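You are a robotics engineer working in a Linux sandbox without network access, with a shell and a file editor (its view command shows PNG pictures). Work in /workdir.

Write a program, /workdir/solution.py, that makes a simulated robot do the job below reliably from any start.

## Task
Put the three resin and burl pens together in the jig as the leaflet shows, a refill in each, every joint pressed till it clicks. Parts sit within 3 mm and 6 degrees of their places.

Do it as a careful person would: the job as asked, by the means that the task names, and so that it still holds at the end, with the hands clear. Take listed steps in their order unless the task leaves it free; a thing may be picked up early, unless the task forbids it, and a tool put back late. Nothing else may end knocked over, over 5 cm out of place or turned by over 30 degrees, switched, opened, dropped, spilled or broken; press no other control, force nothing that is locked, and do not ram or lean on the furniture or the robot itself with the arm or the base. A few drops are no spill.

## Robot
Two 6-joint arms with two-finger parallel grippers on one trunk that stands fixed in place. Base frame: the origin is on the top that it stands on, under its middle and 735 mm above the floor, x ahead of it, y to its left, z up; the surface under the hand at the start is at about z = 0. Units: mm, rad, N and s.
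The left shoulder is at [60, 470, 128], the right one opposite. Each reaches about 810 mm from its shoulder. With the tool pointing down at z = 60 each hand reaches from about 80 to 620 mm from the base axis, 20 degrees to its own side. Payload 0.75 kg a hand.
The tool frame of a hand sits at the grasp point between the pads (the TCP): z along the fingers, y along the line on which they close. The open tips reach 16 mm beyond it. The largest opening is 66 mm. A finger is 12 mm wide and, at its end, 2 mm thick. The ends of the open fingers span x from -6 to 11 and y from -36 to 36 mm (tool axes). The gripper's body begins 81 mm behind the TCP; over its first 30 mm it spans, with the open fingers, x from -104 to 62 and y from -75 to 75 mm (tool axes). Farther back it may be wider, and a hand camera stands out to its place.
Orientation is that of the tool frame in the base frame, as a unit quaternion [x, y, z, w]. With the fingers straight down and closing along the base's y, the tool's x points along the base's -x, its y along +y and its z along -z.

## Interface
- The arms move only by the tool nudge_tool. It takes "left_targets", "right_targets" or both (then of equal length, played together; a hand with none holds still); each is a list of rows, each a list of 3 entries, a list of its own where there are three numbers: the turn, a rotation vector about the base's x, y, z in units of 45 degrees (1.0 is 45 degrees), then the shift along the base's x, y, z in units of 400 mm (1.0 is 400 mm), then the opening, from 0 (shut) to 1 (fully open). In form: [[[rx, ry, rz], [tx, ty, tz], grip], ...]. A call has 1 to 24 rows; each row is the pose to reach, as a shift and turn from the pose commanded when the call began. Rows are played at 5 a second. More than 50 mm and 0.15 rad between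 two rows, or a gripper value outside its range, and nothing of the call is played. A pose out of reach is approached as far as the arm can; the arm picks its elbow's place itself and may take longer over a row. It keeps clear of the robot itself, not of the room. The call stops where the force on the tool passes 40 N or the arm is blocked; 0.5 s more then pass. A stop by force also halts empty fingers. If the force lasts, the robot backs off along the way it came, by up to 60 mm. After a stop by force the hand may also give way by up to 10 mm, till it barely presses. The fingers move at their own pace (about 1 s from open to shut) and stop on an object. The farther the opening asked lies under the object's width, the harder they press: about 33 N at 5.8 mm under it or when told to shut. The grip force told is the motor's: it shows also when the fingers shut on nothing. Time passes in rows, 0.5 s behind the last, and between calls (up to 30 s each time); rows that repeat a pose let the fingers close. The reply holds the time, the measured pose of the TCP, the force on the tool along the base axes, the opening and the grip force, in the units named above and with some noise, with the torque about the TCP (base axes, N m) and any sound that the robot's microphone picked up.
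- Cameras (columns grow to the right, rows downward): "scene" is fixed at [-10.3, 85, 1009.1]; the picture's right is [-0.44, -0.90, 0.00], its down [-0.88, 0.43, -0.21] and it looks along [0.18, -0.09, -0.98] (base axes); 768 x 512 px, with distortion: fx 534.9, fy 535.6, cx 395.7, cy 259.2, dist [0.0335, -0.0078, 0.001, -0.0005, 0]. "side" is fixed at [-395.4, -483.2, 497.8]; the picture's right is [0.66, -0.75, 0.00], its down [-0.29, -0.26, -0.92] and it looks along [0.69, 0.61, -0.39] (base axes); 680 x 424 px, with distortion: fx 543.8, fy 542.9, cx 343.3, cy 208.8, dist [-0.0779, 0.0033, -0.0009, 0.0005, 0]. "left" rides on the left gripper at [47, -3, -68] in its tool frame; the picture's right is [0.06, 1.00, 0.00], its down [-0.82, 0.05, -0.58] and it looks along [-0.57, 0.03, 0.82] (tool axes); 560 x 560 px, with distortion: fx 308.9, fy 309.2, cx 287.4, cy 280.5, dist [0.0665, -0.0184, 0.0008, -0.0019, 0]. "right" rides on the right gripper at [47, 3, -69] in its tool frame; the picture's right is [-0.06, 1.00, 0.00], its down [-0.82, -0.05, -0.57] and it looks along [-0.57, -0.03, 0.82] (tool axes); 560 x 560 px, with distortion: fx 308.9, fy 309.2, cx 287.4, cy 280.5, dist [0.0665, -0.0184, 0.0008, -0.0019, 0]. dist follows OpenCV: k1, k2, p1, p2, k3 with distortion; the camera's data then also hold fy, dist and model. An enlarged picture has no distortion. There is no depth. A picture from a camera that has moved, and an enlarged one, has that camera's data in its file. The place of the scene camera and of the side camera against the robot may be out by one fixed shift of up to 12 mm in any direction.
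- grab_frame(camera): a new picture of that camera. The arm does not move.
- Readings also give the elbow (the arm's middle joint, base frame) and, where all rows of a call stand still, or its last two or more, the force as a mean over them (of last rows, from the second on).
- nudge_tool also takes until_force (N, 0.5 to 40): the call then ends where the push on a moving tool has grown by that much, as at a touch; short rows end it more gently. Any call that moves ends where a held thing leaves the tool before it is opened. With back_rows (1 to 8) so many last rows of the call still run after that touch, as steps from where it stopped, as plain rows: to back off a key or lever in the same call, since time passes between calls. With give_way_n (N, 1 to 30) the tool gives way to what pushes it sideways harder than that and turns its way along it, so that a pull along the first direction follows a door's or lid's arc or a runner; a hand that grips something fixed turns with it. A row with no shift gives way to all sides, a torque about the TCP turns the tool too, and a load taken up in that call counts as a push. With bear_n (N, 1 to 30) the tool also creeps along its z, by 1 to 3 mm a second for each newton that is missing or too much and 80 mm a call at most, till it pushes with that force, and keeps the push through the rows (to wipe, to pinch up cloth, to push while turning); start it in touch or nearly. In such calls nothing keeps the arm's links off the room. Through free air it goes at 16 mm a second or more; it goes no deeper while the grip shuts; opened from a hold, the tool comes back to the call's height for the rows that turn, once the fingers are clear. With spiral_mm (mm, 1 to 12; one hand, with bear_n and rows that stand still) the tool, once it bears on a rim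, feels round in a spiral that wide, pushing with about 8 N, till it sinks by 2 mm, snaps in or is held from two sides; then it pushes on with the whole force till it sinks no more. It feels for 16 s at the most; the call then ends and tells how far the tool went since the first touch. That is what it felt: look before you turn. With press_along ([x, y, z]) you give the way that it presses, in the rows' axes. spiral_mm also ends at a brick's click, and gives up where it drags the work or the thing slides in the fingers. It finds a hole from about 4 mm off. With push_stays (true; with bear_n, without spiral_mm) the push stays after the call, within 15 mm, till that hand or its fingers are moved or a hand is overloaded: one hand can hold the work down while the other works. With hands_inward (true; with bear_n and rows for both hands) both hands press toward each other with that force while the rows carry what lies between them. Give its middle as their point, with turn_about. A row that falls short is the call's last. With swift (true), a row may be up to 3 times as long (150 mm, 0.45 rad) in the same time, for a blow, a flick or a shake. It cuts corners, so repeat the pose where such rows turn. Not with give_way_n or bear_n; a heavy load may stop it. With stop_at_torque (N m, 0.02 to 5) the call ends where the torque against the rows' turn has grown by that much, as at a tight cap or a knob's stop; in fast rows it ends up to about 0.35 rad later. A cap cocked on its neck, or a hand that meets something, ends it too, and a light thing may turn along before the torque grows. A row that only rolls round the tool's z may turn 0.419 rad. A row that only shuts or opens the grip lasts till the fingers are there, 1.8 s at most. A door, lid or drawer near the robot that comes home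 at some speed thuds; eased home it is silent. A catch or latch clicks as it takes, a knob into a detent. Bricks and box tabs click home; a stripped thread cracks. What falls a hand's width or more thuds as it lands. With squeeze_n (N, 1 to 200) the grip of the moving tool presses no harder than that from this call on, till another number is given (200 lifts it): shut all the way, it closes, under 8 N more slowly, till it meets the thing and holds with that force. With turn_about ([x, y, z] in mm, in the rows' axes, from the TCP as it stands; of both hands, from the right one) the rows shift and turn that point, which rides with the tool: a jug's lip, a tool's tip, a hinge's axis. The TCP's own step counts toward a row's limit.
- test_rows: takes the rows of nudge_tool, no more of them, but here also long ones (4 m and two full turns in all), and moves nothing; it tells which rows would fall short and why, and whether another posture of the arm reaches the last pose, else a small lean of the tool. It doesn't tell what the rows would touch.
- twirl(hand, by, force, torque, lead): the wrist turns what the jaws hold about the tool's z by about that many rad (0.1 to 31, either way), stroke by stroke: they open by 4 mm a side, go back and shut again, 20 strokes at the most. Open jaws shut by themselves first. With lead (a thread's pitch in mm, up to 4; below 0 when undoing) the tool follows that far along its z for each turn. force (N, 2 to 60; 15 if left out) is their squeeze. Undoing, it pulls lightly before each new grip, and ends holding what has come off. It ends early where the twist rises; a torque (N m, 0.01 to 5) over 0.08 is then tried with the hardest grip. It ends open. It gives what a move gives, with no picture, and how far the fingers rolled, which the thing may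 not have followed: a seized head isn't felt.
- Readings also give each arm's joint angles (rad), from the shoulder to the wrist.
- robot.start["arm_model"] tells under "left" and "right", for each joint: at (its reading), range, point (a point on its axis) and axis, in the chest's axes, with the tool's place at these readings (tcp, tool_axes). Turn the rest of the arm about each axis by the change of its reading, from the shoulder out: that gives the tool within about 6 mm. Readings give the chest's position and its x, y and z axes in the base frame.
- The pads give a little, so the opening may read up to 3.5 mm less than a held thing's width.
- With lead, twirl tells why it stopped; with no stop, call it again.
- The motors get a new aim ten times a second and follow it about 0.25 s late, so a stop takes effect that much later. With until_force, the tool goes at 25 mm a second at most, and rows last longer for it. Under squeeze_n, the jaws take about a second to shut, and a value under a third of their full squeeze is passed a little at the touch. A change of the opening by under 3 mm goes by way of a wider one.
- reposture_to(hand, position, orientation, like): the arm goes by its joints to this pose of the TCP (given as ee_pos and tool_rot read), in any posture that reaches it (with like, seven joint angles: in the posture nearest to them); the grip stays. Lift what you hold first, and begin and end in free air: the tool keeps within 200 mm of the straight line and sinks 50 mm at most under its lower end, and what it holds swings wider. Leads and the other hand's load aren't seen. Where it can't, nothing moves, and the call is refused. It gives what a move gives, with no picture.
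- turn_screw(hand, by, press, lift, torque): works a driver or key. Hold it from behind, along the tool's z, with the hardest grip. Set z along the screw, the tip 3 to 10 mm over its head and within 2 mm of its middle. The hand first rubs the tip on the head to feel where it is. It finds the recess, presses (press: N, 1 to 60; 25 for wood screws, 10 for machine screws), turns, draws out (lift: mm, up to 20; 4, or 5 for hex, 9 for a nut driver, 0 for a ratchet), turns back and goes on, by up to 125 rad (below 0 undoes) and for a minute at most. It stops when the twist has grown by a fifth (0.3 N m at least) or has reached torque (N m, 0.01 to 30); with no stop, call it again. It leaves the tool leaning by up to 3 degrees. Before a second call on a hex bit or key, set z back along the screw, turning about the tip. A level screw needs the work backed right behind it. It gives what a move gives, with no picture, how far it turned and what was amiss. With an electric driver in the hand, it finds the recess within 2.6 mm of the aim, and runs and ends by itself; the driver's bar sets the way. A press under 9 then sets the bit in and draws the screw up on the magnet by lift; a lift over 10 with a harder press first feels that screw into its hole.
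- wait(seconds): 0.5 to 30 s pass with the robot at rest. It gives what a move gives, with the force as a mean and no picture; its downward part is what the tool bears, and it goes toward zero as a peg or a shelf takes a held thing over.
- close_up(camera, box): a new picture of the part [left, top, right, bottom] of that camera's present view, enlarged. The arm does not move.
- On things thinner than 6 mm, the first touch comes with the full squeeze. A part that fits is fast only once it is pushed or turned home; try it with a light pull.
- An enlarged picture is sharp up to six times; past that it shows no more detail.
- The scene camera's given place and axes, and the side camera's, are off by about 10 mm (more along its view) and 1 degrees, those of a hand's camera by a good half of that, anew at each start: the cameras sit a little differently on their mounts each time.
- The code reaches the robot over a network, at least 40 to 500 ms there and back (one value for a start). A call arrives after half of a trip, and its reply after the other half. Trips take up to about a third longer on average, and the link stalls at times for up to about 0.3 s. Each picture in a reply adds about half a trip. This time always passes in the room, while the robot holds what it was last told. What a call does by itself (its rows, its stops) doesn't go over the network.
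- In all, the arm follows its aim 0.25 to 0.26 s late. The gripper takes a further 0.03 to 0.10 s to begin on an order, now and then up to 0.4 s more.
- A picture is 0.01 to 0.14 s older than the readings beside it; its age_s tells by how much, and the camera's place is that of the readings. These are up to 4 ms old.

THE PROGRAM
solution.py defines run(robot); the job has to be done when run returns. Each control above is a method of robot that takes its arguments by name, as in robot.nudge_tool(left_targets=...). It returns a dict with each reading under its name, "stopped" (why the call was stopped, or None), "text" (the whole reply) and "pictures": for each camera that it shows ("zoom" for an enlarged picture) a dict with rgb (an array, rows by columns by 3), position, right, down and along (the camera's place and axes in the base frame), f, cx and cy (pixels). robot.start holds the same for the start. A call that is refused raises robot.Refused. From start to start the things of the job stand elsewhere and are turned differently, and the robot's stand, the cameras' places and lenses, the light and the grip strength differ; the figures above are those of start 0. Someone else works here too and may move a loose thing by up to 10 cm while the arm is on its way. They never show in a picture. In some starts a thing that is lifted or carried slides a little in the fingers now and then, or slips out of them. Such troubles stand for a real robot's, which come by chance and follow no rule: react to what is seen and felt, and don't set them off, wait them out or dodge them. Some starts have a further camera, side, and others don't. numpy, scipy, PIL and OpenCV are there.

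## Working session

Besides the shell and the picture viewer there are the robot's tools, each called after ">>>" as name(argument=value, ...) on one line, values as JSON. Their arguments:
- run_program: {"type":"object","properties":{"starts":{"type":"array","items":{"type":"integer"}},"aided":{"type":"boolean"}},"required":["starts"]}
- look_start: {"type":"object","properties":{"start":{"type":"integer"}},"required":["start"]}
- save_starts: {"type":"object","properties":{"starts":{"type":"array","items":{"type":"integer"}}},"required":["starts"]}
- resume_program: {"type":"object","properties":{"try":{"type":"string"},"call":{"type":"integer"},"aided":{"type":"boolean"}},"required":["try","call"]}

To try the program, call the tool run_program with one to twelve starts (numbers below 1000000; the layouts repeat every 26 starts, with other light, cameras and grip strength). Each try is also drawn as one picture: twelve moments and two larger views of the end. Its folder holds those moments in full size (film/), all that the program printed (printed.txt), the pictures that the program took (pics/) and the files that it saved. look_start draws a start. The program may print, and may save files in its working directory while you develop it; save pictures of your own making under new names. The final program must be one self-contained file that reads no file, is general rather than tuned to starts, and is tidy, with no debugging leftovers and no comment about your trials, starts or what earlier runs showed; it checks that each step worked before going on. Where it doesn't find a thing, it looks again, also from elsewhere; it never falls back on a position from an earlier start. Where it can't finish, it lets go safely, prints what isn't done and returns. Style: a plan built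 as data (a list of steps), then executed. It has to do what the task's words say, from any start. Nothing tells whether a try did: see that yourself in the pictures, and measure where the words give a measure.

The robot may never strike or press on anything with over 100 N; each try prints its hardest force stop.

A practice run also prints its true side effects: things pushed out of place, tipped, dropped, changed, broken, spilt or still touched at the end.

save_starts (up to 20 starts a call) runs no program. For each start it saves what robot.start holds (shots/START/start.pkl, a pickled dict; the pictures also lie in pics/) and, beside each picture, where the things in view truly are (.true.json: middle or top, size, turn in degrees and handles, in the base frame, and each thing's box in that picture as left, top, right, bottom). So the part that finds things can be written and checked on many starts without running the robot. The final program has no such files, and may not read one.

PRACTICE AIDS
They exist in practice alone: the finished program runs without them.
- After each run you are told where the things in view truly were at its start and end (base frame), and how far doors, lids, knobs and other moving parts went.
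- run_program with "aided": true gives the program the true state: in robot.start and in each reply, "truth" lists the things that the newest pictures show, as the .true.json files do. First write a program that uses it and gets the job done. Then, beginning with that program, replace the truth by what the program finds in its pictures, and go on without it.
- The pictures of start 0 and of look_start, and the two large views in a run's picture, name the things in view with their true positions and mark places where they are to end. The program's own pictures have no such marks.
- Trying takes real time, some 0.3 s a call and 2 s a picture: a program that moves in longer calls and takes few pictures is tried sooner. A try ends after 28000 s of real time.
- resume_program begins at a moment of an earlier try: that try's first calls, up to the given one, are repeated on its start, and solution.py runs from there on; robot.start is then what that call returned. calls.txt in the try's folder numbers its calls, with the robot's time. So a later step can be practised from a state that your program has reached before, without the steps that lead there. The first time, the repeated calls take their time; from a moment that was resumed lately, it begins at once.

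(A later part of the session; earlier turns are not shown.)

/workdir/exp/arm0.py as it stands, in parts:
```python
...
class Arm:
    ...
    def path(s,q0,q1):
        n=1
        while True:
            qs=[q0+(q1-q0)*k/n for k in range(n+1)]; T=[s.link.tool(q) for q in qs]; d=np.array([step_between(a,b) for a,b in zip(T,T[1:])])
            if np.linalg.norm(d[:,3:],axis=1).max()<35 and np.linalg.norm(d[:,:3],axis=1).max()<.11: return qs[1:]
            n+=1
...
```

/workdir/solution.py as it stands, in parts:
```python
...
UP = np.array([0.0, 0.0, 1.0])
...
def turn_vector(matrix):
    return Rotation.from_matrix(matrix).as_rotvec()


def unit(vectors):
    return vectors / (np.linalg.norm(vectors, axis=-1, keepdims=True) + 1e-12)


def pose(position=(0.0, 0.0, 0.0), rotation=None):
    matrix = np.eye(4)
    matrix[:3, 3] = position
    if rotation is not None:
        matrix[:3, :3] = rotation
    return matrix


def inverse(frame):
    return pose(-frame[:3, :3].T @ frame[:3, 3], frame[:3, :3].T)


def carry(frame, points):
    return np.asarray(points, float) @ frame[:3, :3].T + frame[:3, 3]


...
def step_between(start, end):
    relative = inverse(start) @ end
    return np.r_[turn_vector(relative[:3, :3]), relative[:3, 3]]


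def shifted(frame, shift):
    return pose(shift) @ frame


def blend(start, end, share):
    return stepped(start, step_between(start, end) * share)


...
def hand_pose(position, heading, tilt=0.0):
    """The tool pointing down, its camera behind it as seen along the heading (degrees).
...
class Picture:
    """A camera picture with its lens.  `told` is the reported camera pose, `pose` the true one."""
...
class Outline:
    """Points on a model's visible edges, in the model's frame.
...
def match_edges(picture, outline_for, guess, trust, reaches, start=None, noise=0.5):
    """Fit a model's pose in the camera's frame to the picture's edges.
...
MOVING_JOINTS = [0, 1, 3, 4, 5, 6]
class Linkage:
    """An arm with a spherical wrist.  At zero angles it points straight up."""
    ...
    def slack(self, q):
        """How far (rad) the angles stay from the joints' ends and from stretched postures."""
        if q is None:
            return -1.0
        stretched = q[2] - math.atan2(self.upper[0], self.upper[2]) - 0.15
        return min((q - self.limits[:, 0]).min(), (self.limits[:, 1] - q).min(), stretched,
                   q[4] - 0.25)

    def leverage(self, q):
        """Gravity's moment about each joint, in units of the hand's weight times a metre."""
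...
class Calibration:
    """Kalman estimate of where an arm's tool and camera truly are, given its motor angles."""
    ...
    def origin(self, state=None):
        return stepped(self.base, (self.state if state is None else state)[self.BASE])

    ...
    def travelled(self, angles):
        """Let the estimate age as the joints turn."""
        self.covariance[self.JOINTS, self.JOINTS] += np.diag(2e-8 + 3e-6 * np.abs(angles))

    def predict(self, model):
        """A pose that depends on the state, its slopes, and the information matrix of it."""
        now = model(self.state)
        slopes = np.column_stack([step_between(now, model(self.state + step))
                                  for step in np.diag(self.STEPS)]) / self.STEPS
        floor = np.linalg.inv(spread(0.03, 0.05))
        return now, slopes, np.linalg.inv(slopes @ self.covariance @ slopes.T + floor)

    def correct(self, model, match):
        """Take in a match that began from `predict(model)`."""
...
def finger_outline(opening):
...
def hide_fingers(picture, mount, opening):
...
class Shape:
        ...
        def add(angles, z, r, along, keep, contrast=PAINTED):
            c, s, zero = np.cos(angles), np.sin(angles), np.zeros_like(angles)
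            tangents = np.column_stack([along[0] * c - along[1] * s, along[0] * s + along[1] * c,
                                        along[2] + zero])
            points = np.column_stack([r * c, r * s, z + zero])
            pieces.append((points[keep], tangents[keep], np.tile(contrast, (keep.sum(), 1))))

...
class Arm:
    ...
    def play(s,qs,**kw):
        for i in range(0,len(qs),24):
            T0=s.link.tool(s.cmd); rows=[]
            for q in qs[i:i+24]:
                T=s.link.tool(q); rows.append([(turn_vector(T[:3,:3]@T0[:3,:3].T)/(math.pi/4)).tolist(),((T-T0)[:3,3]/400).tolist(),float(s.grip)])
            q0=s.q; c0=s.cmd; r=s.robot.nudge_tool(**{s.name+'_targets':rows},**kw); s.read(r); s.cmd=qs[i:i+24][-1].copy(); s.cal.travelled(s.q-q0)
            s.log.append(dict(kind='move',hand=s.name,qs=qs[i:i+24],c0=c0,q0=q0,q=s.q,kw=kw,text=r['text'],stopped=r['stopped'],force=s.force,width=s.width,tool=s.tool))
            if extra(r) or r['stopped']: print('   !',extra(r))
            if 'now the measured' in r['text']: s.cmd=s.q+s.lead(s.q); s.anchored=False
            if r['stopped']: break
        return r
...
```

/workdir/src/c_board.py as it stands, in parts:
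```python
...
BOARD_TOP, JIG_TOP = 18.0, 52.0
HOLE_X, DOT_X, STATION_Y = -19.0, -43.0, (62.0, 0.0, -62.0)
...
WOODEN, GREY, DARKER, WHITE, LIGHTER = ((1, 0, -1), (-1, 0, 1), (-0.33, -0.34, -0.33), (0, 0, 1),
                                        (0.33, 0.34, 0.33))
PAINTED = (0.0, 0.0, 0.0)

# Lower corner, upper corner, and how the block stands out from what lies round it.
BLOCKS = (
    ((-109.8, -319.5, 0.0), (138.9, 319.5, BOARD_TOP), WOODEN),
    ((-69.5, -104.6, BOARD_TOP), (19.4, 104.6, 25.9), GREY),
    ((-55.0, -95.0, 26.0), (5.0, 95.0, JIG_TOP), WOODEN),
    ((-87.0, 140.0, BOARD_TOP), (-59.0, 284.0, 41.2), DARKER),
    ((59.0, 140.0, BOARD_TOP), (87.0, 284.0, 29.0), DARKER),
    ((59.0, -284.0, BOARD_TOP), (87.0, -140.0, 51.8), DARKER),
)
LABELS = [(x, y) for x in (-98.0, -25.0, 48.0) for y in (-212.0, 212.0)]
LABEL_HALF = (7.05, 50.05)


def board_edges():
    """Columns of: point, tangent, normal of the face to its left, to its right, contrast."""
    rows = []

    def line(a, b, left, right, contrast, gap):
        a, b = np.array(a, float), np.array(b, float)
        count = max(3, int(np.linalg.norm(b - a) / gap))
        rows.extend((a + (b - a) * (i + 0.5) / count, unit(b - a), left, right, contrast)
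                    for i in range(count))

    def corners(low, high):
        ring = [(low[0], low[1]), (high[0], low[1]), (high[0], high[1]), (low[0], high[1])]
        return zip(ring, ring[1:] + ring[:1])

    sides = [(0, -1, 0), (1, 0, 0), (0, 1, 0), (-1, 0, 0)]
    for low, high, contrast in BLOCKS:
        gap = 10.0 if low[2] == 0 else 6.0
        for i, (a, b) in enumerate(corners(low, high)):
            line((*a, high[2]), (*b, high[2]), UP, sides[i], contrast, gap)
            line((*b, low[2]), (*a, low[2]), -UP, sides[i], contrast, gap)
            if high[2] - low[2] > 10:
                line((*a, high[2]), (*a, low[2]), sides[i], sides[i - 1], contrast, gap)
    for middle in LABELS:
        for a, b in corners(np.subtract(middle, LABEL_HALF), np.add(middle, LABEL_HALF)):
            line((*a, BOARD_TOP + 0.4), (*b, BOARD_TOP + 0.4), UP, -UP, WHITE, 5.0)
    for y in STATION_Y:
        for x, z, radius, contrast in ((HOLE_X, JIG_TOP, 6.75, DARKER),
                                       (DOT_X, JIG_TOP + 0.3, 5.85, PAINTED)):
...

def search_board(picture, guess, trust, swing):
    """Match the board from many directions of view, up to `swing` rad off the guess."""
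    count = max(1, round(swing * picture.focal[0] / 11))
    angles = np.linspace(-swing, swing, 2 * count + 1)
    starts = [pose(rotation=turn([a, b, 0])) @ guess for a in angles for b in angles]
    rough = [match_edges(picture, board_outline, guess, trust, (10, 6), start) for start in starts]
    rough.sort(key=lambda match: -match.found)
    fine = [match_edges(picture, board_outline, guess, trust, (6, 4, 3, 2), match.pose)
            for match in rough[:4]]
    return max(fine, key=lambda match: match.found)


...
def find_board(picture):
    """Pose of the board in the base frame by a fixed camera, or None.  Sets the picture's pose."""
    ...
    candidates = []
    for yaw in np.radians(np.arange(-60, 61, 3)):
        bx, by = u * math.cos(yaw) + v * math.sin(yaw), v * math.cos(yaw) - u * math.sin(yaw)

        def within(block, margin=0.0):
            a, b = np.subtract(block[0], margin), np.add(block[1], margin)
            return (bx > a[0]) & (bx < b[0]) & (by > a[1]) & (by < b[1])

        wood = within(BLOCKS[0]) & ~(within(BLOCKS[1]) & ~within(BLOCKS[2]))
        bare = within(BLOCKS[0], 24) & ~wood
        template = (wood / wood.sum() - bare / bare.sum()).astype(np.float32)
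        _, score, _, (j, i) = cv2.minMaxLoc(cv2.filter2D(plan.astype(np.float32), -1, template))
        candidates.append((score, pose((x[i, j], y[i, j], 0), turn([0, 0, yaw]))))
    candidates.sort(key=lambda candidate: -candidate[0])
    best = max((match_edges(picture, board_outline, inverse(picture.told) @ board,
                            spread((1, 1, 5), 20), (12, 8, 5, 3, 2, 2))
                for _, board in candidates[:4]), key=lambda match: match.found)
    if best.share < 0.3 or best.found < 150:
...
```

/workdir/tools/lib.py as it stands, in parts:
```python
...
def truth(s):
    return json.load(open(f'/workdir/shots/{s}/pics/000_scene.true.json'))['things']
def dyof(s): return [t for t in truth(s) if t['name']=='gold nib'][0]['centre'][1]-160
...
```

```bash
cd /workdir; cat tools/lib.py tools/mk.py; cat exp/e12.py exp/e13.py
```

```text
import glob,json,pickle,sys,os,cv2,numpy as np
sys.path.insert(0,'/workdir/tools'); from mont import mont
np.set_printoptions(precision=2,suppress=True,linewidth=200)
exec(compile(''.join(open(f).read() for f in sorted(glob.glob('/workdir/src/*.py'))),'/workdir/view/all.py','exec'))
open('/workdir/view/all.py','w').write(''.join(open(f).read() for f in sorted(glob.glob('/workdir/src/*.py'))))
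def loadpic(f):
    d=json.load(open(f.replace('.png','.json'))); d['rgb']=cv2.imread(f)[...,::-1].copy(); return Picture(d)
def truth(s):
    return json.load(open(f'/workdir/shots/{s}/pics/000_scene.true.json'))['things']
def dyof(s): return [t for t in truth(s) if t['name']=='gold nib'][0]['centre'][1]-160
def dots(im,px,col=(0,0,255),r=1):
    for u in np.reshape(px,(-1,2)):
        if np.all(np.abs(u)<5000): cv2.circle(im,tuple(np.round(u*16).astype(int).tolist()),int(r*16),col,-1,cv2.LINE_AA,4)
    return im
def runpics(run):
    """{number: (Picture with true pose, log entry)} for the pictures of an experiment."""
    d=pickle.load(open(f'/workdir/runs/{run}/log.pkl','rb')); ents=[e for e in d['log'] if e['kind']=='pic']; out={}
    files=sorted(glob.glob(f'/workdir/runs/{run}/pics/*.png'))[::-1]
    for e in ents[::-1]:
        m=d['cal'][e['hand']][1]; link=LINK[e['hand']]; told=link.tool(e['q'])@m
        while files:
            f=files.pop(0); p=loadpic(f)
            if np.linalg.norm(p.told[:3,3]-told[:3,3])<.05 and ('zoom' in f)==(e['box'] is not None):
                p.pose=e['pose']; out[int(os.path.basename(f)[:3])]=(p,e); break
    return out
_st=pickle.load(open('/workdir/shots/0/start.pkl','rb')); LINK={h:Linkage(_st['arm_model'][h],_st['chest position']) for h in('left','right')}
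def flat(p,P,axis=(0,0,1),z=(-5,60),w=14,s=12):
    a=unit(np.array(axis,float)); P=np.array(P,float); u=unit(np.cross(a,p.pose[:3,3]-P))
    zz,xx=np.meshgrid(np.arange(z[1],z[0],-1/s),np.arange(-w,w,1/s),indexing='ij')
    im=p.sample(p.project(P+zz[...,None]*a+xx[...,None]*u),p.rgb)[...,::-1].copy(); o=im.copy()
    for x in range(-w,w+1,2): cv2.line(o,(int((x+w)*s),0),(int((x+w)*s),im.shape[0]),(255,255,255) if x%10 else (0,0,255),1)
    for k in range(int(z[0]),int(z[1])+1):
        if k%2==0: cv2.line(o,(0,int((z[1]-k)*s)),(im.shape[1],int((z[1]-k)*s)),(255,255,255) if k%10 else (0,0,255),1)
    im=cv2.addWeighted(im,.75,o,.25,0)
    for k in range(int(z[0]),int(z[1])+1):
        if k%10==0: cv2.putText(im,str(k),(0,int((z[1]-k)*s)),0,.45,(0,0,255),1)
    return im
def side_by_side(ims,f='/workdir/view/m.png'):
    h=max(i.shape[0] for i in ims); cv2.imwrite(f,np.hstack([np.pad(i,((0,h-i.shape[0]),(0,4),(0,0))) for i in ims]))
def stack(*items):
    prof=[]
    for i,(sh,z0) in enumerate(items):
        lo=0 if i==0 else max(0,cut-z0); nxt=items[i+1] if i+1<len(items) else None
        zs=np.unique(np.r_[sh.profile[:,0]+z0]); prof.append((sh,z0)); cut=0
    zs=np.unique(np.concatenate([np.r_[sh.profile[:,0]+z0,z0-.01,z0+sh.length+.01] for sh,z0 in items])); zs=zs[(zs>=0)&(zs<=max(z0+sh.length for sh,z0 in items))]
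    return Shape(np.c_[zs,np.max([sh.radius_at(zs-z0) for sh,z0 in items],0)],(0,items[-1][0].bores[1]))
def draw(p,shape,T,im=None,col=(0,0,255)):
    im=p.rgb[...,::-1].copy() if im is None else im
    o=shape.outline(inverse(inverse(p.pose)@T)[:3,3]); return dots(im,p.project(carry(T,o.points)),col)
"""mk.py exp_file [run_dir]: build an experimental solution.py, with the calibration of an earlier run."""
import sys,glob,pickle,base64
src=''.join(open(f).read() for f in sorted(glob.glob('/workdir/src/[a-f]_*.py')))+open('/workdir/exp/arm0.py').read()
if len(sys.argv)>2:
    d=pickle.load(open(sys.argv[2]+'/log.pkl','rb')); s=int(sys.argv[2].rstrip('/').split('start')[-1]); st=pickle.load(open(f'/workdir/shots/{s}/start.pkl','rb'))
    blob=dict(cal={k:[x.tolist() for x in v] for k,v in d['cal'].items()},model=st['arm_model'],chest=list(st['chest position']),cmd={})
    blob['cmd']={k:v.tolist() for k,v in d.get('cmd',{}).items()}; blob['servo']={k:v.tolist() for k,v in d.get('servo',{}).items()}; blob['grip']=d.get('grip',dict(left=0.,right=1.))
    src+='\nBLOB='+repr(blob)+'\n'
open('/workdir/solution.py','w').write(src+open(sys.argv[1]).read())
def run(robot):
    np.set_printoptions(suppress=True,linewidth=250,precision=1)
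    log,L,R=restore(robot); pt=(3.3,0,54)
    try:
        T=grasp((-19,62,102.7),0); L.settle(T,.4); L.hand(28); L.line(shifted(T,(0,0,50)),5); R.watch((-19,62,90),90,'left'); L.shot((150,90,430,370),'left')
        L.go(hand_pose((-19,250,230),0)); L.go(hand_pose((-40,200,190),-90,45))
        R.go(hand_pose((-19,-100,210),70,30)); R.go(hand_pose((-73,-340,190),70,30)); R.go(hand_pose((-73,-320,90),90,45)); R.look(); R.watch((-73,-264,50),60,'cap')
        R.go(hand_pose((-73,-340,150),40,30)); R.go(hand_pose((-70,-338,60),0,45)); R.look(); R.watch((-11,-338,21),60,'short')
        R.go(hand_pose((-73,-300,170),0,20))
        G=pick(R,grasp((-75,-212,64),0,0,13),28); R.line(shifted(G,(0,0,30)),2); R.line(shifted(G,(0,0,100)),6); R.go(grasp((-60,20,190),0,0)); R.look(); R.shot((170,130,410,370),'held'); L.look(); L.watch((-60,20,172),60,'cap')
    finally: done(log,L,R)
def run(robot):
    np.set_printoptions(suppress=True,linewidth=250,precision=1)
    log,L,R=restore(robot)
    try:
        R.go(grasp((-70,-30,150),0,0)); R.look(); R.shot((170,130,410,370),'held'); L.go(hand_pose((-110,130,170),-90,45)); L.go(hand_pose((-85,50,130),-80,45)); L.look(); L.watch((-70,-30,132),60,'cap')
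        R.go(grasp((-70,-30,150),90,0)); L.watch((-70,-30,132),60,'cap')
    finally: done(log,L,R)
```

View /workdir/start0/pics/000_scene.png

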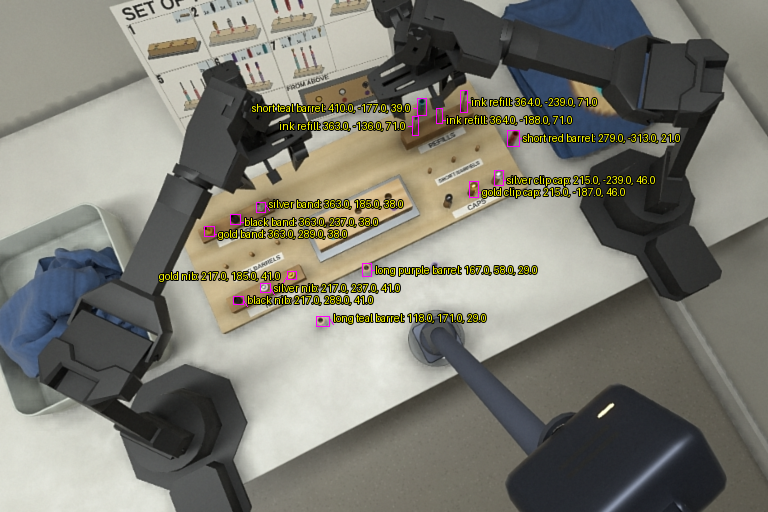

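```bash
cd /workdir; python3 - <<'E'
import sys; sys.path.insert(0,'tools')
from lib import *
for t in truth(3): print(t)
for s in range(26):
    dy=dyof(s); out=[]
    for t in truth(s):
        if 'barrel' in t['name']:
            c=np.array(t['centre'])-(290,dy,0); out.append(f"{t['name'].replace(' barrel','')[:12]}({c[0]:.0f},{c[1]:.0f},{c[2]:.0f})")
    print(s,round(dy-25),' '.join(out))
E
ls runs; ls view | head -50
```

```text
{'name': 'gold nib', 'centre': [217.0, 185.0, 41.0], 'size': [13.0, 13.0, 42.0], 'yaw': -90.0, 'tilt': 0, 'foot_top_z': [20.0, 62.0], 'box': [299, 296, 308, 305]}
{'name': 'ink refill', 'centre': [362.0, -136.0, 71.0], 'size': [5.0, 5.0, 98.0], 'yaw': -90.0, 'tilt': 2, 'foot_top_z': [22.0, 120.0], 'box': [390, 125, 392, 140]}
{'name': 'silver nib', 'centre': [217.0, 237.0, 41.0], 'size': [13.0, 13.0, 42.0], 'yaw': -90.0, 'tilt': 0, 'foot_top_z': [20.0, 62.0], 'box': [276, 314, 285, 322]}
{'name': 'ink refill', 'centre': [364.0, -188.0, 71.0], 'size': [5.0, 5.0, 98.0], 'yaw': -90.0, 'tilt': 2, 'foot_top_z': [22.0, 120.0], 'box': [410, 103, 415, 123]}
{'name': 'black nib', 'centre': [217.0, 289.0, 41.0], 'size': [13.0, 13.0, 42.0], 'yaw': -90.0, 'tilt': 0, 'foot_top_z': [20.0, 62.0], 'box': [252, 332, 262, 341]}
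{'name': 'ink refill', 'centre': [364.0, -239.0, 71.0], 'size': [5.0, 5.0, 98.0], 'yaw': -90.0, 'tilt': 2, 'foot_top_z': [22.0, 120.0]}
{'name': 'long teal barrel', 'centre': [362.0, -45.0, 47.0], 'size': [16.0, 16.0, 58.0], 'yaw': 9.0, 'tilt': 0, 'foot_top_z': [18.0, 76.0], 'box': [352, 158, 359, 175]}
{'name': 'gold band', 'centre': [363.0, 289.0, 38.0], 'size': [17.0, 17.0, 33.0], 'yaw': -90.0, 'tilt': 0, 'foot_top_z': [21.0, 54.0], 'box': [208, 270, 218, 280]}
{'name': 'short teal barrel', 'centre': [220.0, -317.0, 7.0], 'size': [16.0, 16.0, 42.0], 'yaw': -12.0, 'tilt': 90, 'foot_top_z': [-3.0, 18.0], 'box': [496, 138, 518, 152]}
{'name': 'gold clip cap', 'centre': [215.0, -187.0, 46.0], 'size': [14.0, 18.0, 44.0], 'yaw': -90.0, 'tilt': 0, 'foot_top_z': [24.0, 69.0], 'box': [456, 172, 464, 187]}
{'name': 'long red barrel', 'centre': [417.0, 189.0, 47.0], 'size': [16.0, 16.0, 58.0], 'yaw': 124.0, 'tilt': 0, 'foot_top_z': [18.0, 76.0], 'box': [229, 211, 246, 226]}
{'name': 'silver band', 'centre': [363.0, 185.0, 38.0], 'size': [17.0, 17.0, 33.0], 'yaw': -90.0, 'tilt': 0, 'foot_top_z': [21.0, 54.0]}
{'name': 'short red barrel', 'centre': [152.0, -209.0, 21.0], 'size': [16.0, 16.0, 42.0], 'yaw': -82.0, 'tilt': 0, 'foot_top_z': [0.0, 42.0], 'box': [482, 195, 494, 208]}
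{'name': 'silver clip cap', 'centre': [215.0, -239.0, 46.0], 'size': [14.0, 18.0, 44.0], 'yaw': -90.0, 'tilt': 0, 'foot_top_z': [24.0, 69.0], 'box': [478, 156, 486, 172]}
{'name': 'long purple barrel', 'centre': [297.0, 375.0, 7.0], 'size': [16.0, 16.0, 58.0], 'yaw': 0.0, 'tilt': 90, 'foot_top_z': [-3.0, 18.0], 'box': [186, 326, 203, 345]}
{'name': 'black band', 'centre': [363.0, 237.0, 38.0], 'size': [17.0, 17.0, 33.0], 'yaw': -90.0, 'tilt': 0, 'foot_top_z': [21.0, 54.0]}
0 0 long teal(-172,146,29) short teal(120,-202,39) long red(132,265,47) short red(-11,-338,21) long purple(-123,33,29)
1 -200 long teal(71,-62,47) short teal(-105,-240,39) long red(137,289,47) short red(110,104,39) long purple(89,337,29)
2 -100 long teal(99,-41,47) short teal(-173,-62,21) long red(60,94,47) short red(-166,55,21) long purple(105,120,47)
3 0 long teal(72,-70,47) short teal(-70,-342,7) long red(127,164,47) short red(-138,-234,21) long purple(7,350,7)
4 -200 long teal(-131,-7,29) short teal(3,-189,39) long red(-26,340,29) short red(-146,-91,21) long purple(70,-1,47)
5 0 long teal(169,272,7) short teal(118,-202,39) long red(81,33,47) short red(-133,-287,7) long purple(-104,-109,47)
6 -100 long teal(188,296,7) short teal(-35,-203,39) long red(22,173,47) short red(98,58,39) long purple(-123,320,29)
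7 0 long teal(105,239,47) short teal(116,-77,39) long red(-106,350,7) short red(-40,-274,39) long purple(-129,148,29)
8 -200 long teal(-135,148,29) short teal(-41,-348,21) long red(-42,185,47) short red(113,-192,39) long purple(-171,35,29)
9 -200 long teal(-158,6,29) short teal(-170,38,21) long red(112,47,47) short red(-137,88,21) long purple(-12,276,47)
10 -150 long teal(-139,304,7) short teal(-127,-121,21) long red(108,329,29) short red(172,-265,21) long purple(-96,-2,47)
11 0 long teal(118,219,47) short teal(-158,27,21) long red(149,329,29) short red(-151,-260,21) long purple(-108,-144,47)
12 0 long teal(-154,4,29) short teal(113,-248,39) long red(-139,215,7) short red(-160,-199,21) long purple(21,349,29)
13 0 long teal(-139,118,7) short teal(173,-254,21) long red(100,351,29) short red(-36,-201,39) long purple(-105,-93,47)
14 -150 long teal(14,265,47) short teal(-85,-332,21) long red(-127,-5,29) short red(117,-221,39) long purple(73,82,47)
15 0 long teal(-125,30,29) short teal(137,5,39) long red(139,61,47) short red(-169,-190,21) long purple(-105,-8,47)
16 0 long teal(112,140,47) short teal(-90,24,39) long red(-140,-7,7) short red(-141,-297,21) long purple(-105,247,47)
17 0 long teal(-119,310,29) short teal(-77,-354,21) long red(131,67,47) short red(-143,121,21) long purple(81,52,47)
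18 -250 long teal(-142,95,7) short teal(65,26,39) long red(111,77,47) short red(87,-26,39) long purple(70,-131,47)
19 -150 long teal(113,208,47) short teal(76,-306,39) long red(63,102,47) short red(-122,-117,21) long purple(133,30,47)
20 -300 long teal(-129,115,29) short teal(-100,16,39) long red(-61,304,47) short red(126,123,39) long purple(-120,198,29)
21 -150 long teal(-38,248,47) short teal(114,22,39) long red(-25,310,47) short red(-163,-134,21) long purple(-40,169,47)
22 -250 long teal(-8,294,47) short teal(131,-71,39) long red(106,-33,47) short red(69,-96,39) long purple(-140,-43,7)
23 0 long teal(48,295,47) short teal(-6,-310,39) long red(-131,303,29) short red(-129,-259,21) long purple(-99,-109,47)
24 -300 long teal(-140,-41,7) short teal(-10,-132,39) long red(-150,209,29) short red(128,-39,39) long purple(-148,285,29)
25 0 long teal(-120,137,29) short teal(-132,-271,21) long red(-143,60,7) short red(163,-301,7) long purple(28,130,47)
003_start4
004_start0
005_start0
006_start0
007_start0
008_start0
009_start0
010_start0
011_start0
012_start0
013_start0
014_start0
015_start0
016_start0
a.png
all.py
b.png
ba.pkl
m.png
```

```bash
cd /workdir; cat tools/mont.py; ls shots/0/pics shots/1/pics; ls shots/*/pics/000_side.png | wc -l; python3 - <<'E'
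import cv2,glob,numpy as np
fs=sorted(glob.glob('shots/*/pics/000_side.png'),key=lambda f:int(f.split('/')[1]))[:4]; print(fs)
ims=[cv2.imread(f) for f in fs]
cv2.imwrite('view/m.png',np.vstack([np.hstack(ims[:2]),np.hstack(ims[2:])]))
E
```

```text
import sys, cv2, numpy as np
def mont(ims, cols, out):
    h=max(i.shape[0] for i in ims); w=max(i.shape[1] for i in ims)
    rows=(len(ims)+cols-1)//cols
    M=np.zeros((rows*h,cols*w,3),np.uint8)
    for k,i in enumerate(ims):
        if i.ndim==2: i=np.dstack([i]*3)
        M[(k//cols)*h:(k//cols)*h+i.shape[0],(k%cols)*w:(k%cols)*w+i.shape[1]]=i
    cv2.imwrite(out,M)
if __name__=='__main__':
    out=sys.argv[1]; cols=int(sys.argv[2]); sc=float(sys.argv[3])
    ims=[]
    for f in sys.argv[4:]:
        i=cv2.imread(f); i=cv2.resize(i,None,fx=sc,fy=sc,interpolation=cv2.INTER_AREA if sc<1 else cv2.INTER_CUBIC)
        cv2.putText(i,f[-34:],(2,12),cv2.FONT_HERSHEY_SIMPLEX,0.4,(0,0,255),1)
        ims.append(i)
    mont(ims,cols,out)
shots/0/pics:
000_left.json
000_left.png
000_left.true.json
000_right.json
000_right.png
000_right.true.json
000_scene.json
000_scene.png
000_scene.true.json
000_side.json
000_side.png
000_side.true.json

shots/1/pics:
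000_left.json
000_left.png
000_left.true.json
000_right.json
000_right.png
000_right.true.json
000_scene.json
000_scene.png
000_scene.true.json
000_side.json
000_side.png
000_side.true.json
40
['shots/0/pics/000_side.png', 'shots/1/pics/000_side.png', 'shots/2/pics/000_side.png', 'shots/3/pics/000_side.png']
```

View /workdir/view/m.png

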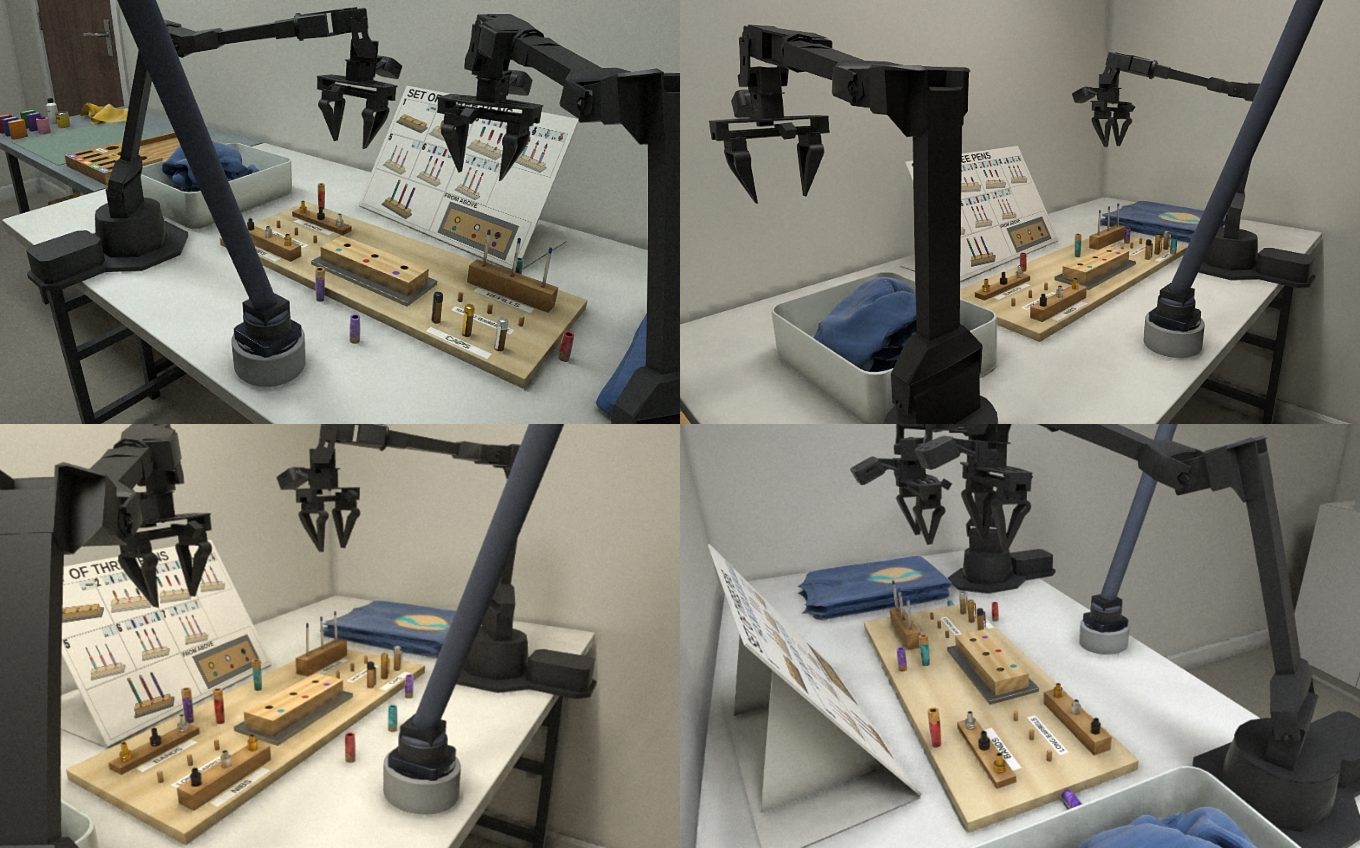

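```bash
cd /workdir; cp -r src src_old; cat > src/g_arm.py <<'E'


class Trouble(Exception):
    """Something did not go as planned; the step may be tried again."""


STIFFNESS = np.array([43.0, 265.0, 227.0, 78.0, 45.0, 10.4])   # of the joints, N m per rad
FRICTION = np.array([4.5, 10.0, 5.5, 2.5, 3.0, 4.5]) * 1e-3    # how far they trail, rad
WIDEST = 66.0
PINCH = np.array([3.3, 0.0, 12.0])   # the point of the tool that is put on a part's axis


class Servo:
    """Learns how far each soft joint's command has to lead: for gravity, always, and for friction."""

    def __init__(self):
        self.gains = np.column_stack([-5 / STIFFNESS, np.zeros(6), FRICTION])
        self.covariance = np.array([np.diag(np.square([2 / stiffness, 0.002, 0.3 * friction]))
                                    for stiffness, friction in zip(STIFFNESS, FRICTION)])

    def lead(self, leverage, direction):
        return (self.gains * np.column_stack([leverage, np.ones(6), direction])).sum(1)

    def learn(self, leverage, direction, trailed, joints):
        for j in joints:
            terms, covariance = np.array([leverage[j], 1, direction[j]]), self.covariance[j]
            covariance[1, 1] += 0.0007 ** 2
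            gain = covariance @ terms / (terms @ covariance @ terms + 0.002 ** 2)
            self.gains[j] += gain * np.clip(trailed[j] - terms @ self.gains[j], -0.012, 0.012)
            covariance -= np.outer(gain, terms @ covariance)


class Arm:
    """One arm with its hand and camera.  Poses are true ones, in the board's frame."""

    def __init__(self, robot, side):
        self.robot, self.side = robot, side
        self.linkage = Linkage(robot.start["arm_model"][side], robot.start["chest position"])
        self.servo = Servo()
        self.command = None      # the commanded joint angles, while they are known
        self.opening = WIDEST    # the commanded opening
        self.clicked = False
        self.calibrated = False
        self.read(robot.start)
        self.lens = Picture(robot.start["pictures"][side])
        mount = inverse(self.linkage.tool(self.q)) @ self.lens.told
        self.calibration = Calibration(self.linkage, pose(), mount)
        self.calibrate_mount(self.lens)

    @property
    def tool(self):
        return self.calibration.tool(self.q)

    @property
    def camera(self):
        return self.calibration.camera(self.q)

    def angles(self, tool):
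        """Joint angles for a pose, or None where the arm can't take it."""
        q = self.calibration.angles(tool)
        return q if self.linkage.slack(q) > 0 else None

    def read(self, reply):
        self.joints = list(reply[f"{self.side}_joint angles"])
        rough = self.linkage.tool(np.array(self.joints)[MOVING_JOINTS] * self.linkage.signs)
        self.q = self.linkage.angles(pose(reply[f"{self.side}_ee_pos"], rough[:3, :3]))
        self.width = reply[f"{self.side}_width"]

    def lead(self, q, direction=np.zeros(6)):
        return self.servo.lead(self.linkage.leverage(q), direction)

    def anchor(self):
        """Command the pose that the arm is in, so that later shifts start from a known command."""
        if self.command is None:
            command = self.q + self.lead(self.q)
            tool = self.linkage.tool(command)
            self.read(self.robot.reposture_to(
                hand=self.side, position=tool[:3, 3].tolist(), like=self.joints,
                orientation=Rotation.from_matrix(tool[:3, :3]).as_quat().tolist()))
            self.command = command

    def play(self, commands):
        self.anchor()
        for first in range(0, len(commands), 24):
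            batch, before, start = commands[first:first + 24], self.q, self.linkage.tool(self.command)
            rows = [[(turn_vector(tool[:3, :3] @ start[:3, :3].T) / (math.pi / 4)).tolist(),
                     ((tool - start)[:3, 3] / 400).tolist(), self.opening / WIDEST]
                    for tool in map(self.linkage.tool, batch)]
            reply = self.robot.nudge_tool(**{f"{self.side}_targets": rows})
            self.read(reply)
            note("play", self, reply, batch)  # DEV
            self.calibration.travelled(self.q - before)
            self.clicked |= any(sound in reply["text"] for sound in ("snap", "click"))
            self.command = batch[-1]
            if reply["stopped"] or "now the measured" in reply["text"]:
                self.command = None
                raise Trouble(f"the {self.side} arm stopped short ({reply['stopped']})")

    def follow(self, path, free=True):
        """Go along joint angles, leading each joint by what gravity and friction take from it."""
        points, commands = [self.q, *path], []
        for k, q in enumerate(path):
            ahead = points[min(k + 4, len(path))] - points[max(0, min(k, len(path) - 8))]
            direction = np.clip(ahead / 0.002, -1, 1)
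            commands.append(q + self.lead(q, direction))
        self.play(commands + commands[-1:] * 2 + [path[-1] + self.lead(path[-1])])
        if free:
            moved = (np.abs(direction) == 1) & ((self.q - points[0]) * direction > 0.004)
            self.servo.learn(self.linkage.leverage(self.q), direction, commands[-1] - self.q,
                             np.flatnonzero(moved))

    def between(self, start, end):
        """Joint angles from start to end, close enough together to be played as rows."""
        count = 1
        while True:
            path = np.linspace(start, end, count + 1)
            tools = [self.linkage.tool(q) for q in path]
            steps = np.array([step_between(a, b) for a, b in zip(tools, tools[1:])])
            excess = max(np.linalg.norm(steps[:, 3:], axis=1).max() / 32,
                         np.linalg.norm(steps[:, :3], axis=1).max() / 0.1)
            if excess <= 1:
                return list(path[1:])
            count = math.ceil(count * excess)

    def line(self, goal, pace=3.0, free=True):
        """Move the tool straight to a pose, by `pace` mm a row."""
        start = self.tool
        step = step_between(start, goal)
        count = math.ceil(max(np.linalg.norm(step[3:]), 200 * np.linalg.norm(step[:3]), 3 * pace) / pace)
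        path = [self.calibration.angles(blend(start, goal, k / count)) for k in range(1, count + 1)]
        if any(q is None for q in path) or np.abs(np.diff([self.q, *path], axis=0)).max() > 0.3:
            raise Trouble(f"the {self.side} arm can't go straight there")
        self.follow(path, free)

    def settle(self, goal, point=PINCH, within=0.7, free=True):
        """Move again until a point of the tool lies where the goal has it."""
        for _ in range(4):
            miss = carry(self.tool, point) - carry(goal, point)
            note("settle", miss)  # DEV
            if np.linalg.norm(miss * (1, 1, 0.5)) < within:
                break
            self.line(goal, 0.7 if np.linalg.norm(miss) < 3 else 2.0, free)

    def bear(self, goal, point, force):
        """Push with a force (N, a vector) at a point of the tool, which is to stay at the goal."""
        q = self.calibration.angles(goal)
        if q is None:
            raise Trouble(f"the {self.side} arm can't press there")
        frames = self.linkage.frames(q)
        place, force = carry(frames[-1], point), self.calibration.origin()[:3, :3].T @ force
        twist = np.array([np.cross(frame[:3, 2 if i in (0, 3, 5) else 1], place - frame[:3, 3]) @ force
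                          for i, frame in enumerate(frames)]) / 1000 / STIFFNESS
        self.anchor()
        self.play(self.between(self.command, q + self.lead(q, np.clip(twist / 0.004, -1, 1)) + twist) )

    def grip(self, opening):
        self.opening = opening
        self.anchor()
        self.play([self.command] * 2)

    def picture(self, box=None):
        reply = (self.robot.grab_frame(camera=self.side) if box is None
                 else self.robot.close_up(camera=self.side, box=[float(edge) for edge in box]))
        picture = Picture(reply["pictures"][self.side if box is None else "zoom"])
        self.q = self.linkage.angles(picture.told @ inverse(self.calibration.told_mount))
        picture.pose = self.camera
        hide_fingers(picture, self.calibration.mount(), self.width)
        note("picture", self, picture, box)  # DEV
        return picture

    def close_up(self, points):
        """An enlarged picture of these points."""
        pixels = self.lens.pixels(carry(inverse(self.camera), points))
        low, high = np.clip([pixels.min(0), pixels.max(0)], 0, self.lens.size)
        half = np.clip((high - low).max() / 2 + 12, self.lens.size.min() / 12, self.lens.size.min() / 2 - 1)
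        middle = np.clip((low + high) / 2, half, self.lens.size - 1 - half)
        return self.picture([*(middle - half), *(middle + half)])

    def calibrate_mount(self, picture):
        """Learn how the camera sits on the hand from where it sees the fingers."""
        def fingers(state):
            return inverse(self.calibration.mount(state))

        outline = finger_outline(self.width)
        guess, _, trust = self.calibration.predict(fingers)
        matches = [match_edges(picture, lambda eye: outline, guess, trust, (20, 12, 6, 3, 2),
                               shifted(guess, (x, y, z)))
                   for x in (-4, 4) for y in (-4, 4) for z in (-10, 0, 10)]
        note("fingers", self.side, max(m.share for m in matches))  # DEV
        self.calibration.correct(fingers, max(matches, key=lambda match: match.found))

    def look(self):
        """A picture by which the arm is calibrated against the board."""
        def board(state):
            return inverse(self.calibration.camera(self.q, state))

        picture = self.picture()
        guess, _, trust = self.calibration.predict(board)
        match = match_edges(picture, board_outline, guess, trust, (10, 6, 4, 3, 2))
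        if not self.calibrated or match.share < 0.4:
            match = search_board(picture, guess, trust, 0.05 if self.calibrated else 0.16)
        before = self.tool  # DEV
        if match.share > 0.3 and match.found > (30 if self.calibrated else 80):
            self.calibration.correct(board, match)
            self.calibrated = True
            picture.pose = self.camera
        note("look", self, picture, match, step_between(before, self.tool))  # DEV
        return picture
E
python3 - <<'E'
s=open('/workdir/src/g_arm.py').read().replace("+ twist) )","+ twist))")
open('/workdir/src/g_arm.py','w').write(s)
s=open('/workdir/src/c_board.py').read()
a=s.index('# Lower corner, upper corner'); b=s.index('def search_board')
new='''# Lower corner, upper corner, and how the block stands out from what lies round it.
BOARD = ((-109.8, -319.5, 0.0), (138.9, 319.5, BOARD_TOP), WOODEN)
RACKS = (((-87.0, 140.0, BOARD_TOP), (-59.0, 284.0, 41.2), DARKER),
         ((59.0, 140.0, BOARD_TOP), (87.0, 284.0, 29.0), DARKER),
         ((59.0, -284.0, BOARD_TOP), (87.0, -140.0, 51.8), DARKER))
JIG = (((-69.5, -104.6, BOARD_TOP), (19.4, 104.6, 25.9), GREY),
       ((-55.0, -95.0, 26.0), (5.0, 95.0, JIG_TOP), WOODEN))
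LABELS = [((x - 7.05, y - 50.05, BOARD_TOP), (x + 7.05, y + 50.05, BOARD_TOP + 0.4), WHITE)
          for x in (-98.0, -25.0, 48.0) for y in (-212.0, 212.0)]
MARKS = [((x, y, z), radius, contrast) for y in STATION_Y
         for x, z, radius, contrast in ((HOLE_X, JIG_TOP, 6.75, DARKER),
                                        (DOT_X, JIG_TOP + 0.3, 5.85, PAINTED))]


class Blocks:
    """The edges of blocks and of round marks on them.  Called with an eye, it gives their outline."""

    def __init__(self, blocks, marks=(), screens=()):
        self.screens, self.rows = [*blocks, *screens], []
        sides = [(0, -1, 0), (1, 0, 0), (0, 1, 0), (-1, 0, 0)]
        for low, high, contrast in blocks:
            gap, height = 9.0 if low[2] == 0 else 5.5, high[2] - low[2]
            ring = [(low[0], low[1]), (high[0], low[1]), (high[0], high[1]), (low[0], high[1])]
            for i, (a, b) in enumerate(zip(ring, ring[1:] + ring[:1])):
                self.line((*a, high[2]), (*b, high[2]), UP, sides[i] if height > 1 else -UP, contrast, gap)
                if height > 1:
                    self.line((*b, low[2]), (*a, low[2]), -UP, sides[i], contrast, gap)
                if height > 10:
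                    self.line((*a, high[2]), (*a, low[2]), sides[i], sides[i - 1], contrast, gap)
        for middle, radius, contrast in marks:
            for angle in np.arange(16) * math.pi / 8:
                out = np.array([math.cos(angle), math.sin(angle), 0])
                self.rows.append((middle + radius * out, np.cross(UP, out), UP, -UP, contrast))
        self.columns = [np.array(column, float) for column in zip(*self.rows)]

    def line(self, a, b, left, right, contrast, gap):
        """Add an edge with the normals of the faces to its left and to its right."""
        a, b = np.array(a, float), np.array(b, float)
        count = max(3, int(np.linalg.norm(b - a) / gap))
        self.rows.extend((a + (b - a) * (i + 0.5) / count, unit(b - a), left, right, contrast)
                         for i in range(count))

    def __call__(self, eye):
        points, tangents, left, right, contrast = self.columns
        toward = unit(eye - points)
        facing_left, facing_right = (left * toward).sum(1), (right * toward).sum(1)
        rim = ((facing_left > 0) != (facing_right > 0)) & (np.maximum(facing_left, facing_right) > 0.15)
        crease = (facing_left > 0.15) & (facing_right > 0.15) & (left[:, 2] > 0.5)
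        keep = (rim | crease) & ~behind(self.screens, points, eye)
        tangents = tangents * np.where(facing_left > 0, 1, -1)[:, None]
        contrast = np.where(crease[:, None], LIGHTER, contrast)
        return Outline(points[keep], tangents[keep], contrast[keep])


def behind(blocks, points, eye):
    """Which points the blocks hide from the eye."""
    toward = unit(eye - points) + 1e-9
    hidden = np.zeros(len(points), bool)
    for low, high, _ in blocks:
        if high[2] - low[2] > 1:
            a, b = (np.add(low, 0.3) - points) / toward, (np.subtract(high, 0.3) - points) / toward
            enter, leave = np.minimum(a, b).max(1), np.maximum(a, b).min(1)
            hidden |= (enter < leave) & (leave > 1)
    return hidden


board_outline = Blocks([BOARD, *RACKS, *LABELS], screens=JIG)
jig_outline = Blocks(JIG, MARKS)


'''
s=s[:a]+new+s[b:]
s=s.replace("wood = within(BLOCKS[0]) & ~(within(BLOCKS[1]) & ~within(BLOCKS[2]))","wood = within(BOARD) & ~(within(JIG[0]) & ~within(JIG[1]))").replace("within(BLOCKS[0], 24)","within(BOARD, 24)")
open('/workdir/src/c_board.py','w').write(s)
E
cat > tools/dev.py <<'E'


# ---- development hooks
import pickle, time
np.set_printoptions(suppress=True, linewidth=250, precision=1)
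LOG = []
CALLS = [0]
def extra(r): return [x for x in r['text'].split('\n') if not x.startswith(('time','left_','right_','chest','left joints','right joints'))]
def note(kind, *a):
    if kind == 'play':
        arm, r, batch = a
        LOG.append(dict(kind='move', hand=arm.side, call=CALLS[0], cmd=batch[-1], q=arm.q, text=r['text'], width=arm.width, tool=arm.tool))
        if extra(r) or r['stopped']: print('   ! call', CALLS[0], extra(r), r['stopped'])
    elif kind == 'picture':
        arm, p, box = a
        p.entry = dict(kind='pic', hand=arm.side, call=CALLS[0], q=arm.q, pose=p.pose, told=p.told, tool=arm.tool, width=arm.width, box=box, mount=arm.calibration.mount(), fits=[]); LOG.append(p.entry)
    elif kind == 'look':
        arm, p, m, e = a
        p.entry.update(pose=p.pose, tool=arm.tool, mount=arm.calibration.mount())
        print(f'   look {CALLS[0]} {arm.side} {m.found}/{m.expected}', np.round(np.degrees(e[:3]), 1), np.round(e[3:], 1))
    elif kind == 'fit':
        p, name, T, m = a[:4]
        if hasattr(p, 'entry'): p.entry['fits'].append((name, T))
        print(f'   fit {CALLS[0]} {name} {m.found}/{m.expected}', T[:3, 3], 'axis', np.degrees(T[:2, 2]), *a[4:])
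    elif kind == 'settle':
        print('   settle', a[0])
    elif kind == 'checkpoint':
        checkpoint(*a)
    else:
        print('  ', kind, *a)
def freeze(o, seen):
    if isinstance(o, Counted): return ('@robot',)
    if type(o).__name__ in globals() and isinstance(globals()[type(o).__name__], type) and hasattr(o, '__dict__') and not isinstance(o, np.ndarray):
        if id(o) in seen: return ('@ref', id(o))
        seen.add(id(o))
        return ('@obj', type(o).__name__, id(o), {k: freeze(v, seen) for k, v in o.__dict__.items() if not (isinstance(o, Picture) and k in ('rgb', 'smooth', 'hidden', 'entry'))})
    if isinstance(o, dict): return {k: freeze(v, seen) for k, v in o.items()}
    if isinstance(o, list): return [freeze(v, seen) for v in o]
    if isinstance(o, tuple): return ('@tuple', [freeze(v, seen) for v in o])
    return o
def thaw(o, robot, made):
    if isinstance(o, tuple):
        if o[0] == '@robot': return robot
        if o[0] == '@ref': return made[o[1]]
        if o[0] == '@tuple': return tuple(thaw(v, robot, made) for v in o[1])
        x = made[o[2]] = object.__new__(globals()[o[1]]); x.__dict__.update({k: thaw(v, robot, made) for k, v in o[3].items()}); return x
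    if isinstance(o, dict): return {k: thaw(v, robot, made) for k, v in o.items()}
    if isinstance(o, list): return [thaw(v, robot, made) for v in o]
    return o
def checkpoint(bench, tag=''):
    pickle.dump(freeze(bench, set()), open(f'state_{CALLS[0]:04d}.pkl', 'wb')); print('== checkpoint', CALLS[0], tag, 'cpu', round(time.process_time()))
class Counted:
    def __init__(s, robot): s.robot = robot; s.start = robot.start; s.Refused = robot.Refused
    def __getattr__(s, name):
        def call(**kw):
            CALLS[0] += 1
            return getattr(s.robot, name)(**kw)
        return call
_run = run
def run(robot):
    try: _run(Counted(robot))
    finally: pickle.dump(LOG, open('log.pkl', 'wb'))
E
cat > tools/mk.py <<'E'
"""mk.py [--final] [exp_file] [state.pkl]: build solution.py."""
import sys,glob,base64,re,zlib
args=sys.argv[1:]; src=''.join(open(f).read() for f in sorted(glob.glob('/workdir/src/*.py')))
if '--final' in args:
    src=''.join(l for l in src.splitlines(True) if not l.rstrip().endswith('# DEV')); src=re.sub(r'\n{4,}','\n\n\n',src)
else:
    for a in args:
        if a.endswith('.pkl'): src+='\nimport base64,zlib,pickle\nSTATE=pickle.loads(zlib.decompress(base64.b64decode(%r)))\nFIRST=%d\n'%(base64.b64encode(zlib.compress(open(a,'rb').read())).decode(),int(a[-8:-4]))
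    for a in args:
        if a.endswith('.py'): src+='\n'+open(a).read()
    src+=open('/workdir/tools/dev.py').read()
    if any(a.endswith('.pkl') for a in args): src+='CALLS[0]=FIRST\n'
open('/workdir/solution.py','w').write(src)
E
cat > exp/s1.py <<'E'
def park(arm):
    sign=1 if arm.side=='left' else -1
    q=np.array([0.25*sign,-0.45,1.55,0,1.75,0]); print(arm.linkage.tool(q)[:3,3],arm.linkage.slack(q))
    arm.follow(arm.between(arm.q,q))
def run(robot):
    arms=[Arm(robot,s) for s in('left','right')]
    for a in arms: park(a)
    p=Picture(robot.grab_frame(camera='scene')['pictures']['scene']); b=find_board(p); print(b[:3,3],b[1,0]); LOG.append(dict(kind='scene',pose=p.pose,board=b))
    for a in arms: a.calibration.base=inverse(b)
    last=None
    for y in(-330,-110,110,330):
        opts=[(a.linkage.slack(a.calibration.angles(T)),a,T) for a in arms for T in [hand_pose((-130,y,240),0)]]
        opts=[(np.linalg.norm(carry(a.calibration.origin(),a.linkage.shoulder)-T[:3,3]),a,T) for s,a,T in opts if s>0]
        _,a,T=min(opts,key=lambda o:o[0])
        if last and last is not a: park(last)
        last=a; a.follow(a.between(a.q,a.angles(T))); p=a.look()
        for t in robot.start['truth']:
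            if 'barrel' in t['name']:
                c=carry(inverse(b),t['centre'])
                if abs(c[1]-y)<=110: a.close_up([c+d for d in((35,0,0),(-35,0,0),(0,35,0),(0,-35,0))])
    park(last)
E
python3 tools/mk.py exp/s1.py; python3 - <<'E'
import sys; sys.path.insert(0,'/workdir/tools')
from lib import *
L=LINK['left']; print(L.limits,L.upper,L.fore,L.hand)
q=np.array([0.25,-0.45,1.55,0,1.75,0]); print(L.tool(q),L.slack(q))
for T in (hand_pose((160,355,240),0),hand_pose((160,385,240),0),hand_pose((300,520,300),15)): print(L.angles(T),L.slack(L.angles(T)))
E
```

```text
[[-3.05  3.05]
 [-1.82  1.22]
 [ 0.03  3.11]
 [-3.05  3.05]
 [-1.83  2.2 ]
 [-3.05  3.05]] [ 59.6    0.   300.04] 299.9402744606972 199.7436597424222
[[ -0.93  -0.25   0.28 300.18]
 [ -0.24   0.97   0.07 531.33]
 [ -0.29   0.    -0.96 368.83]
 [  0.     0.     0.     1.  ]] 0.4491100000000001
[-0.86 -0.69  2.12  0.    1.71 -0.86] 0.4872955190196986
[-0.7  -0.76  2.15  0.    1.75 -0.7 ] 0.4491477347516626
[ 0.21 -0.35  1.69  0.    1.8  -0.06] 0.39475498891992444
```

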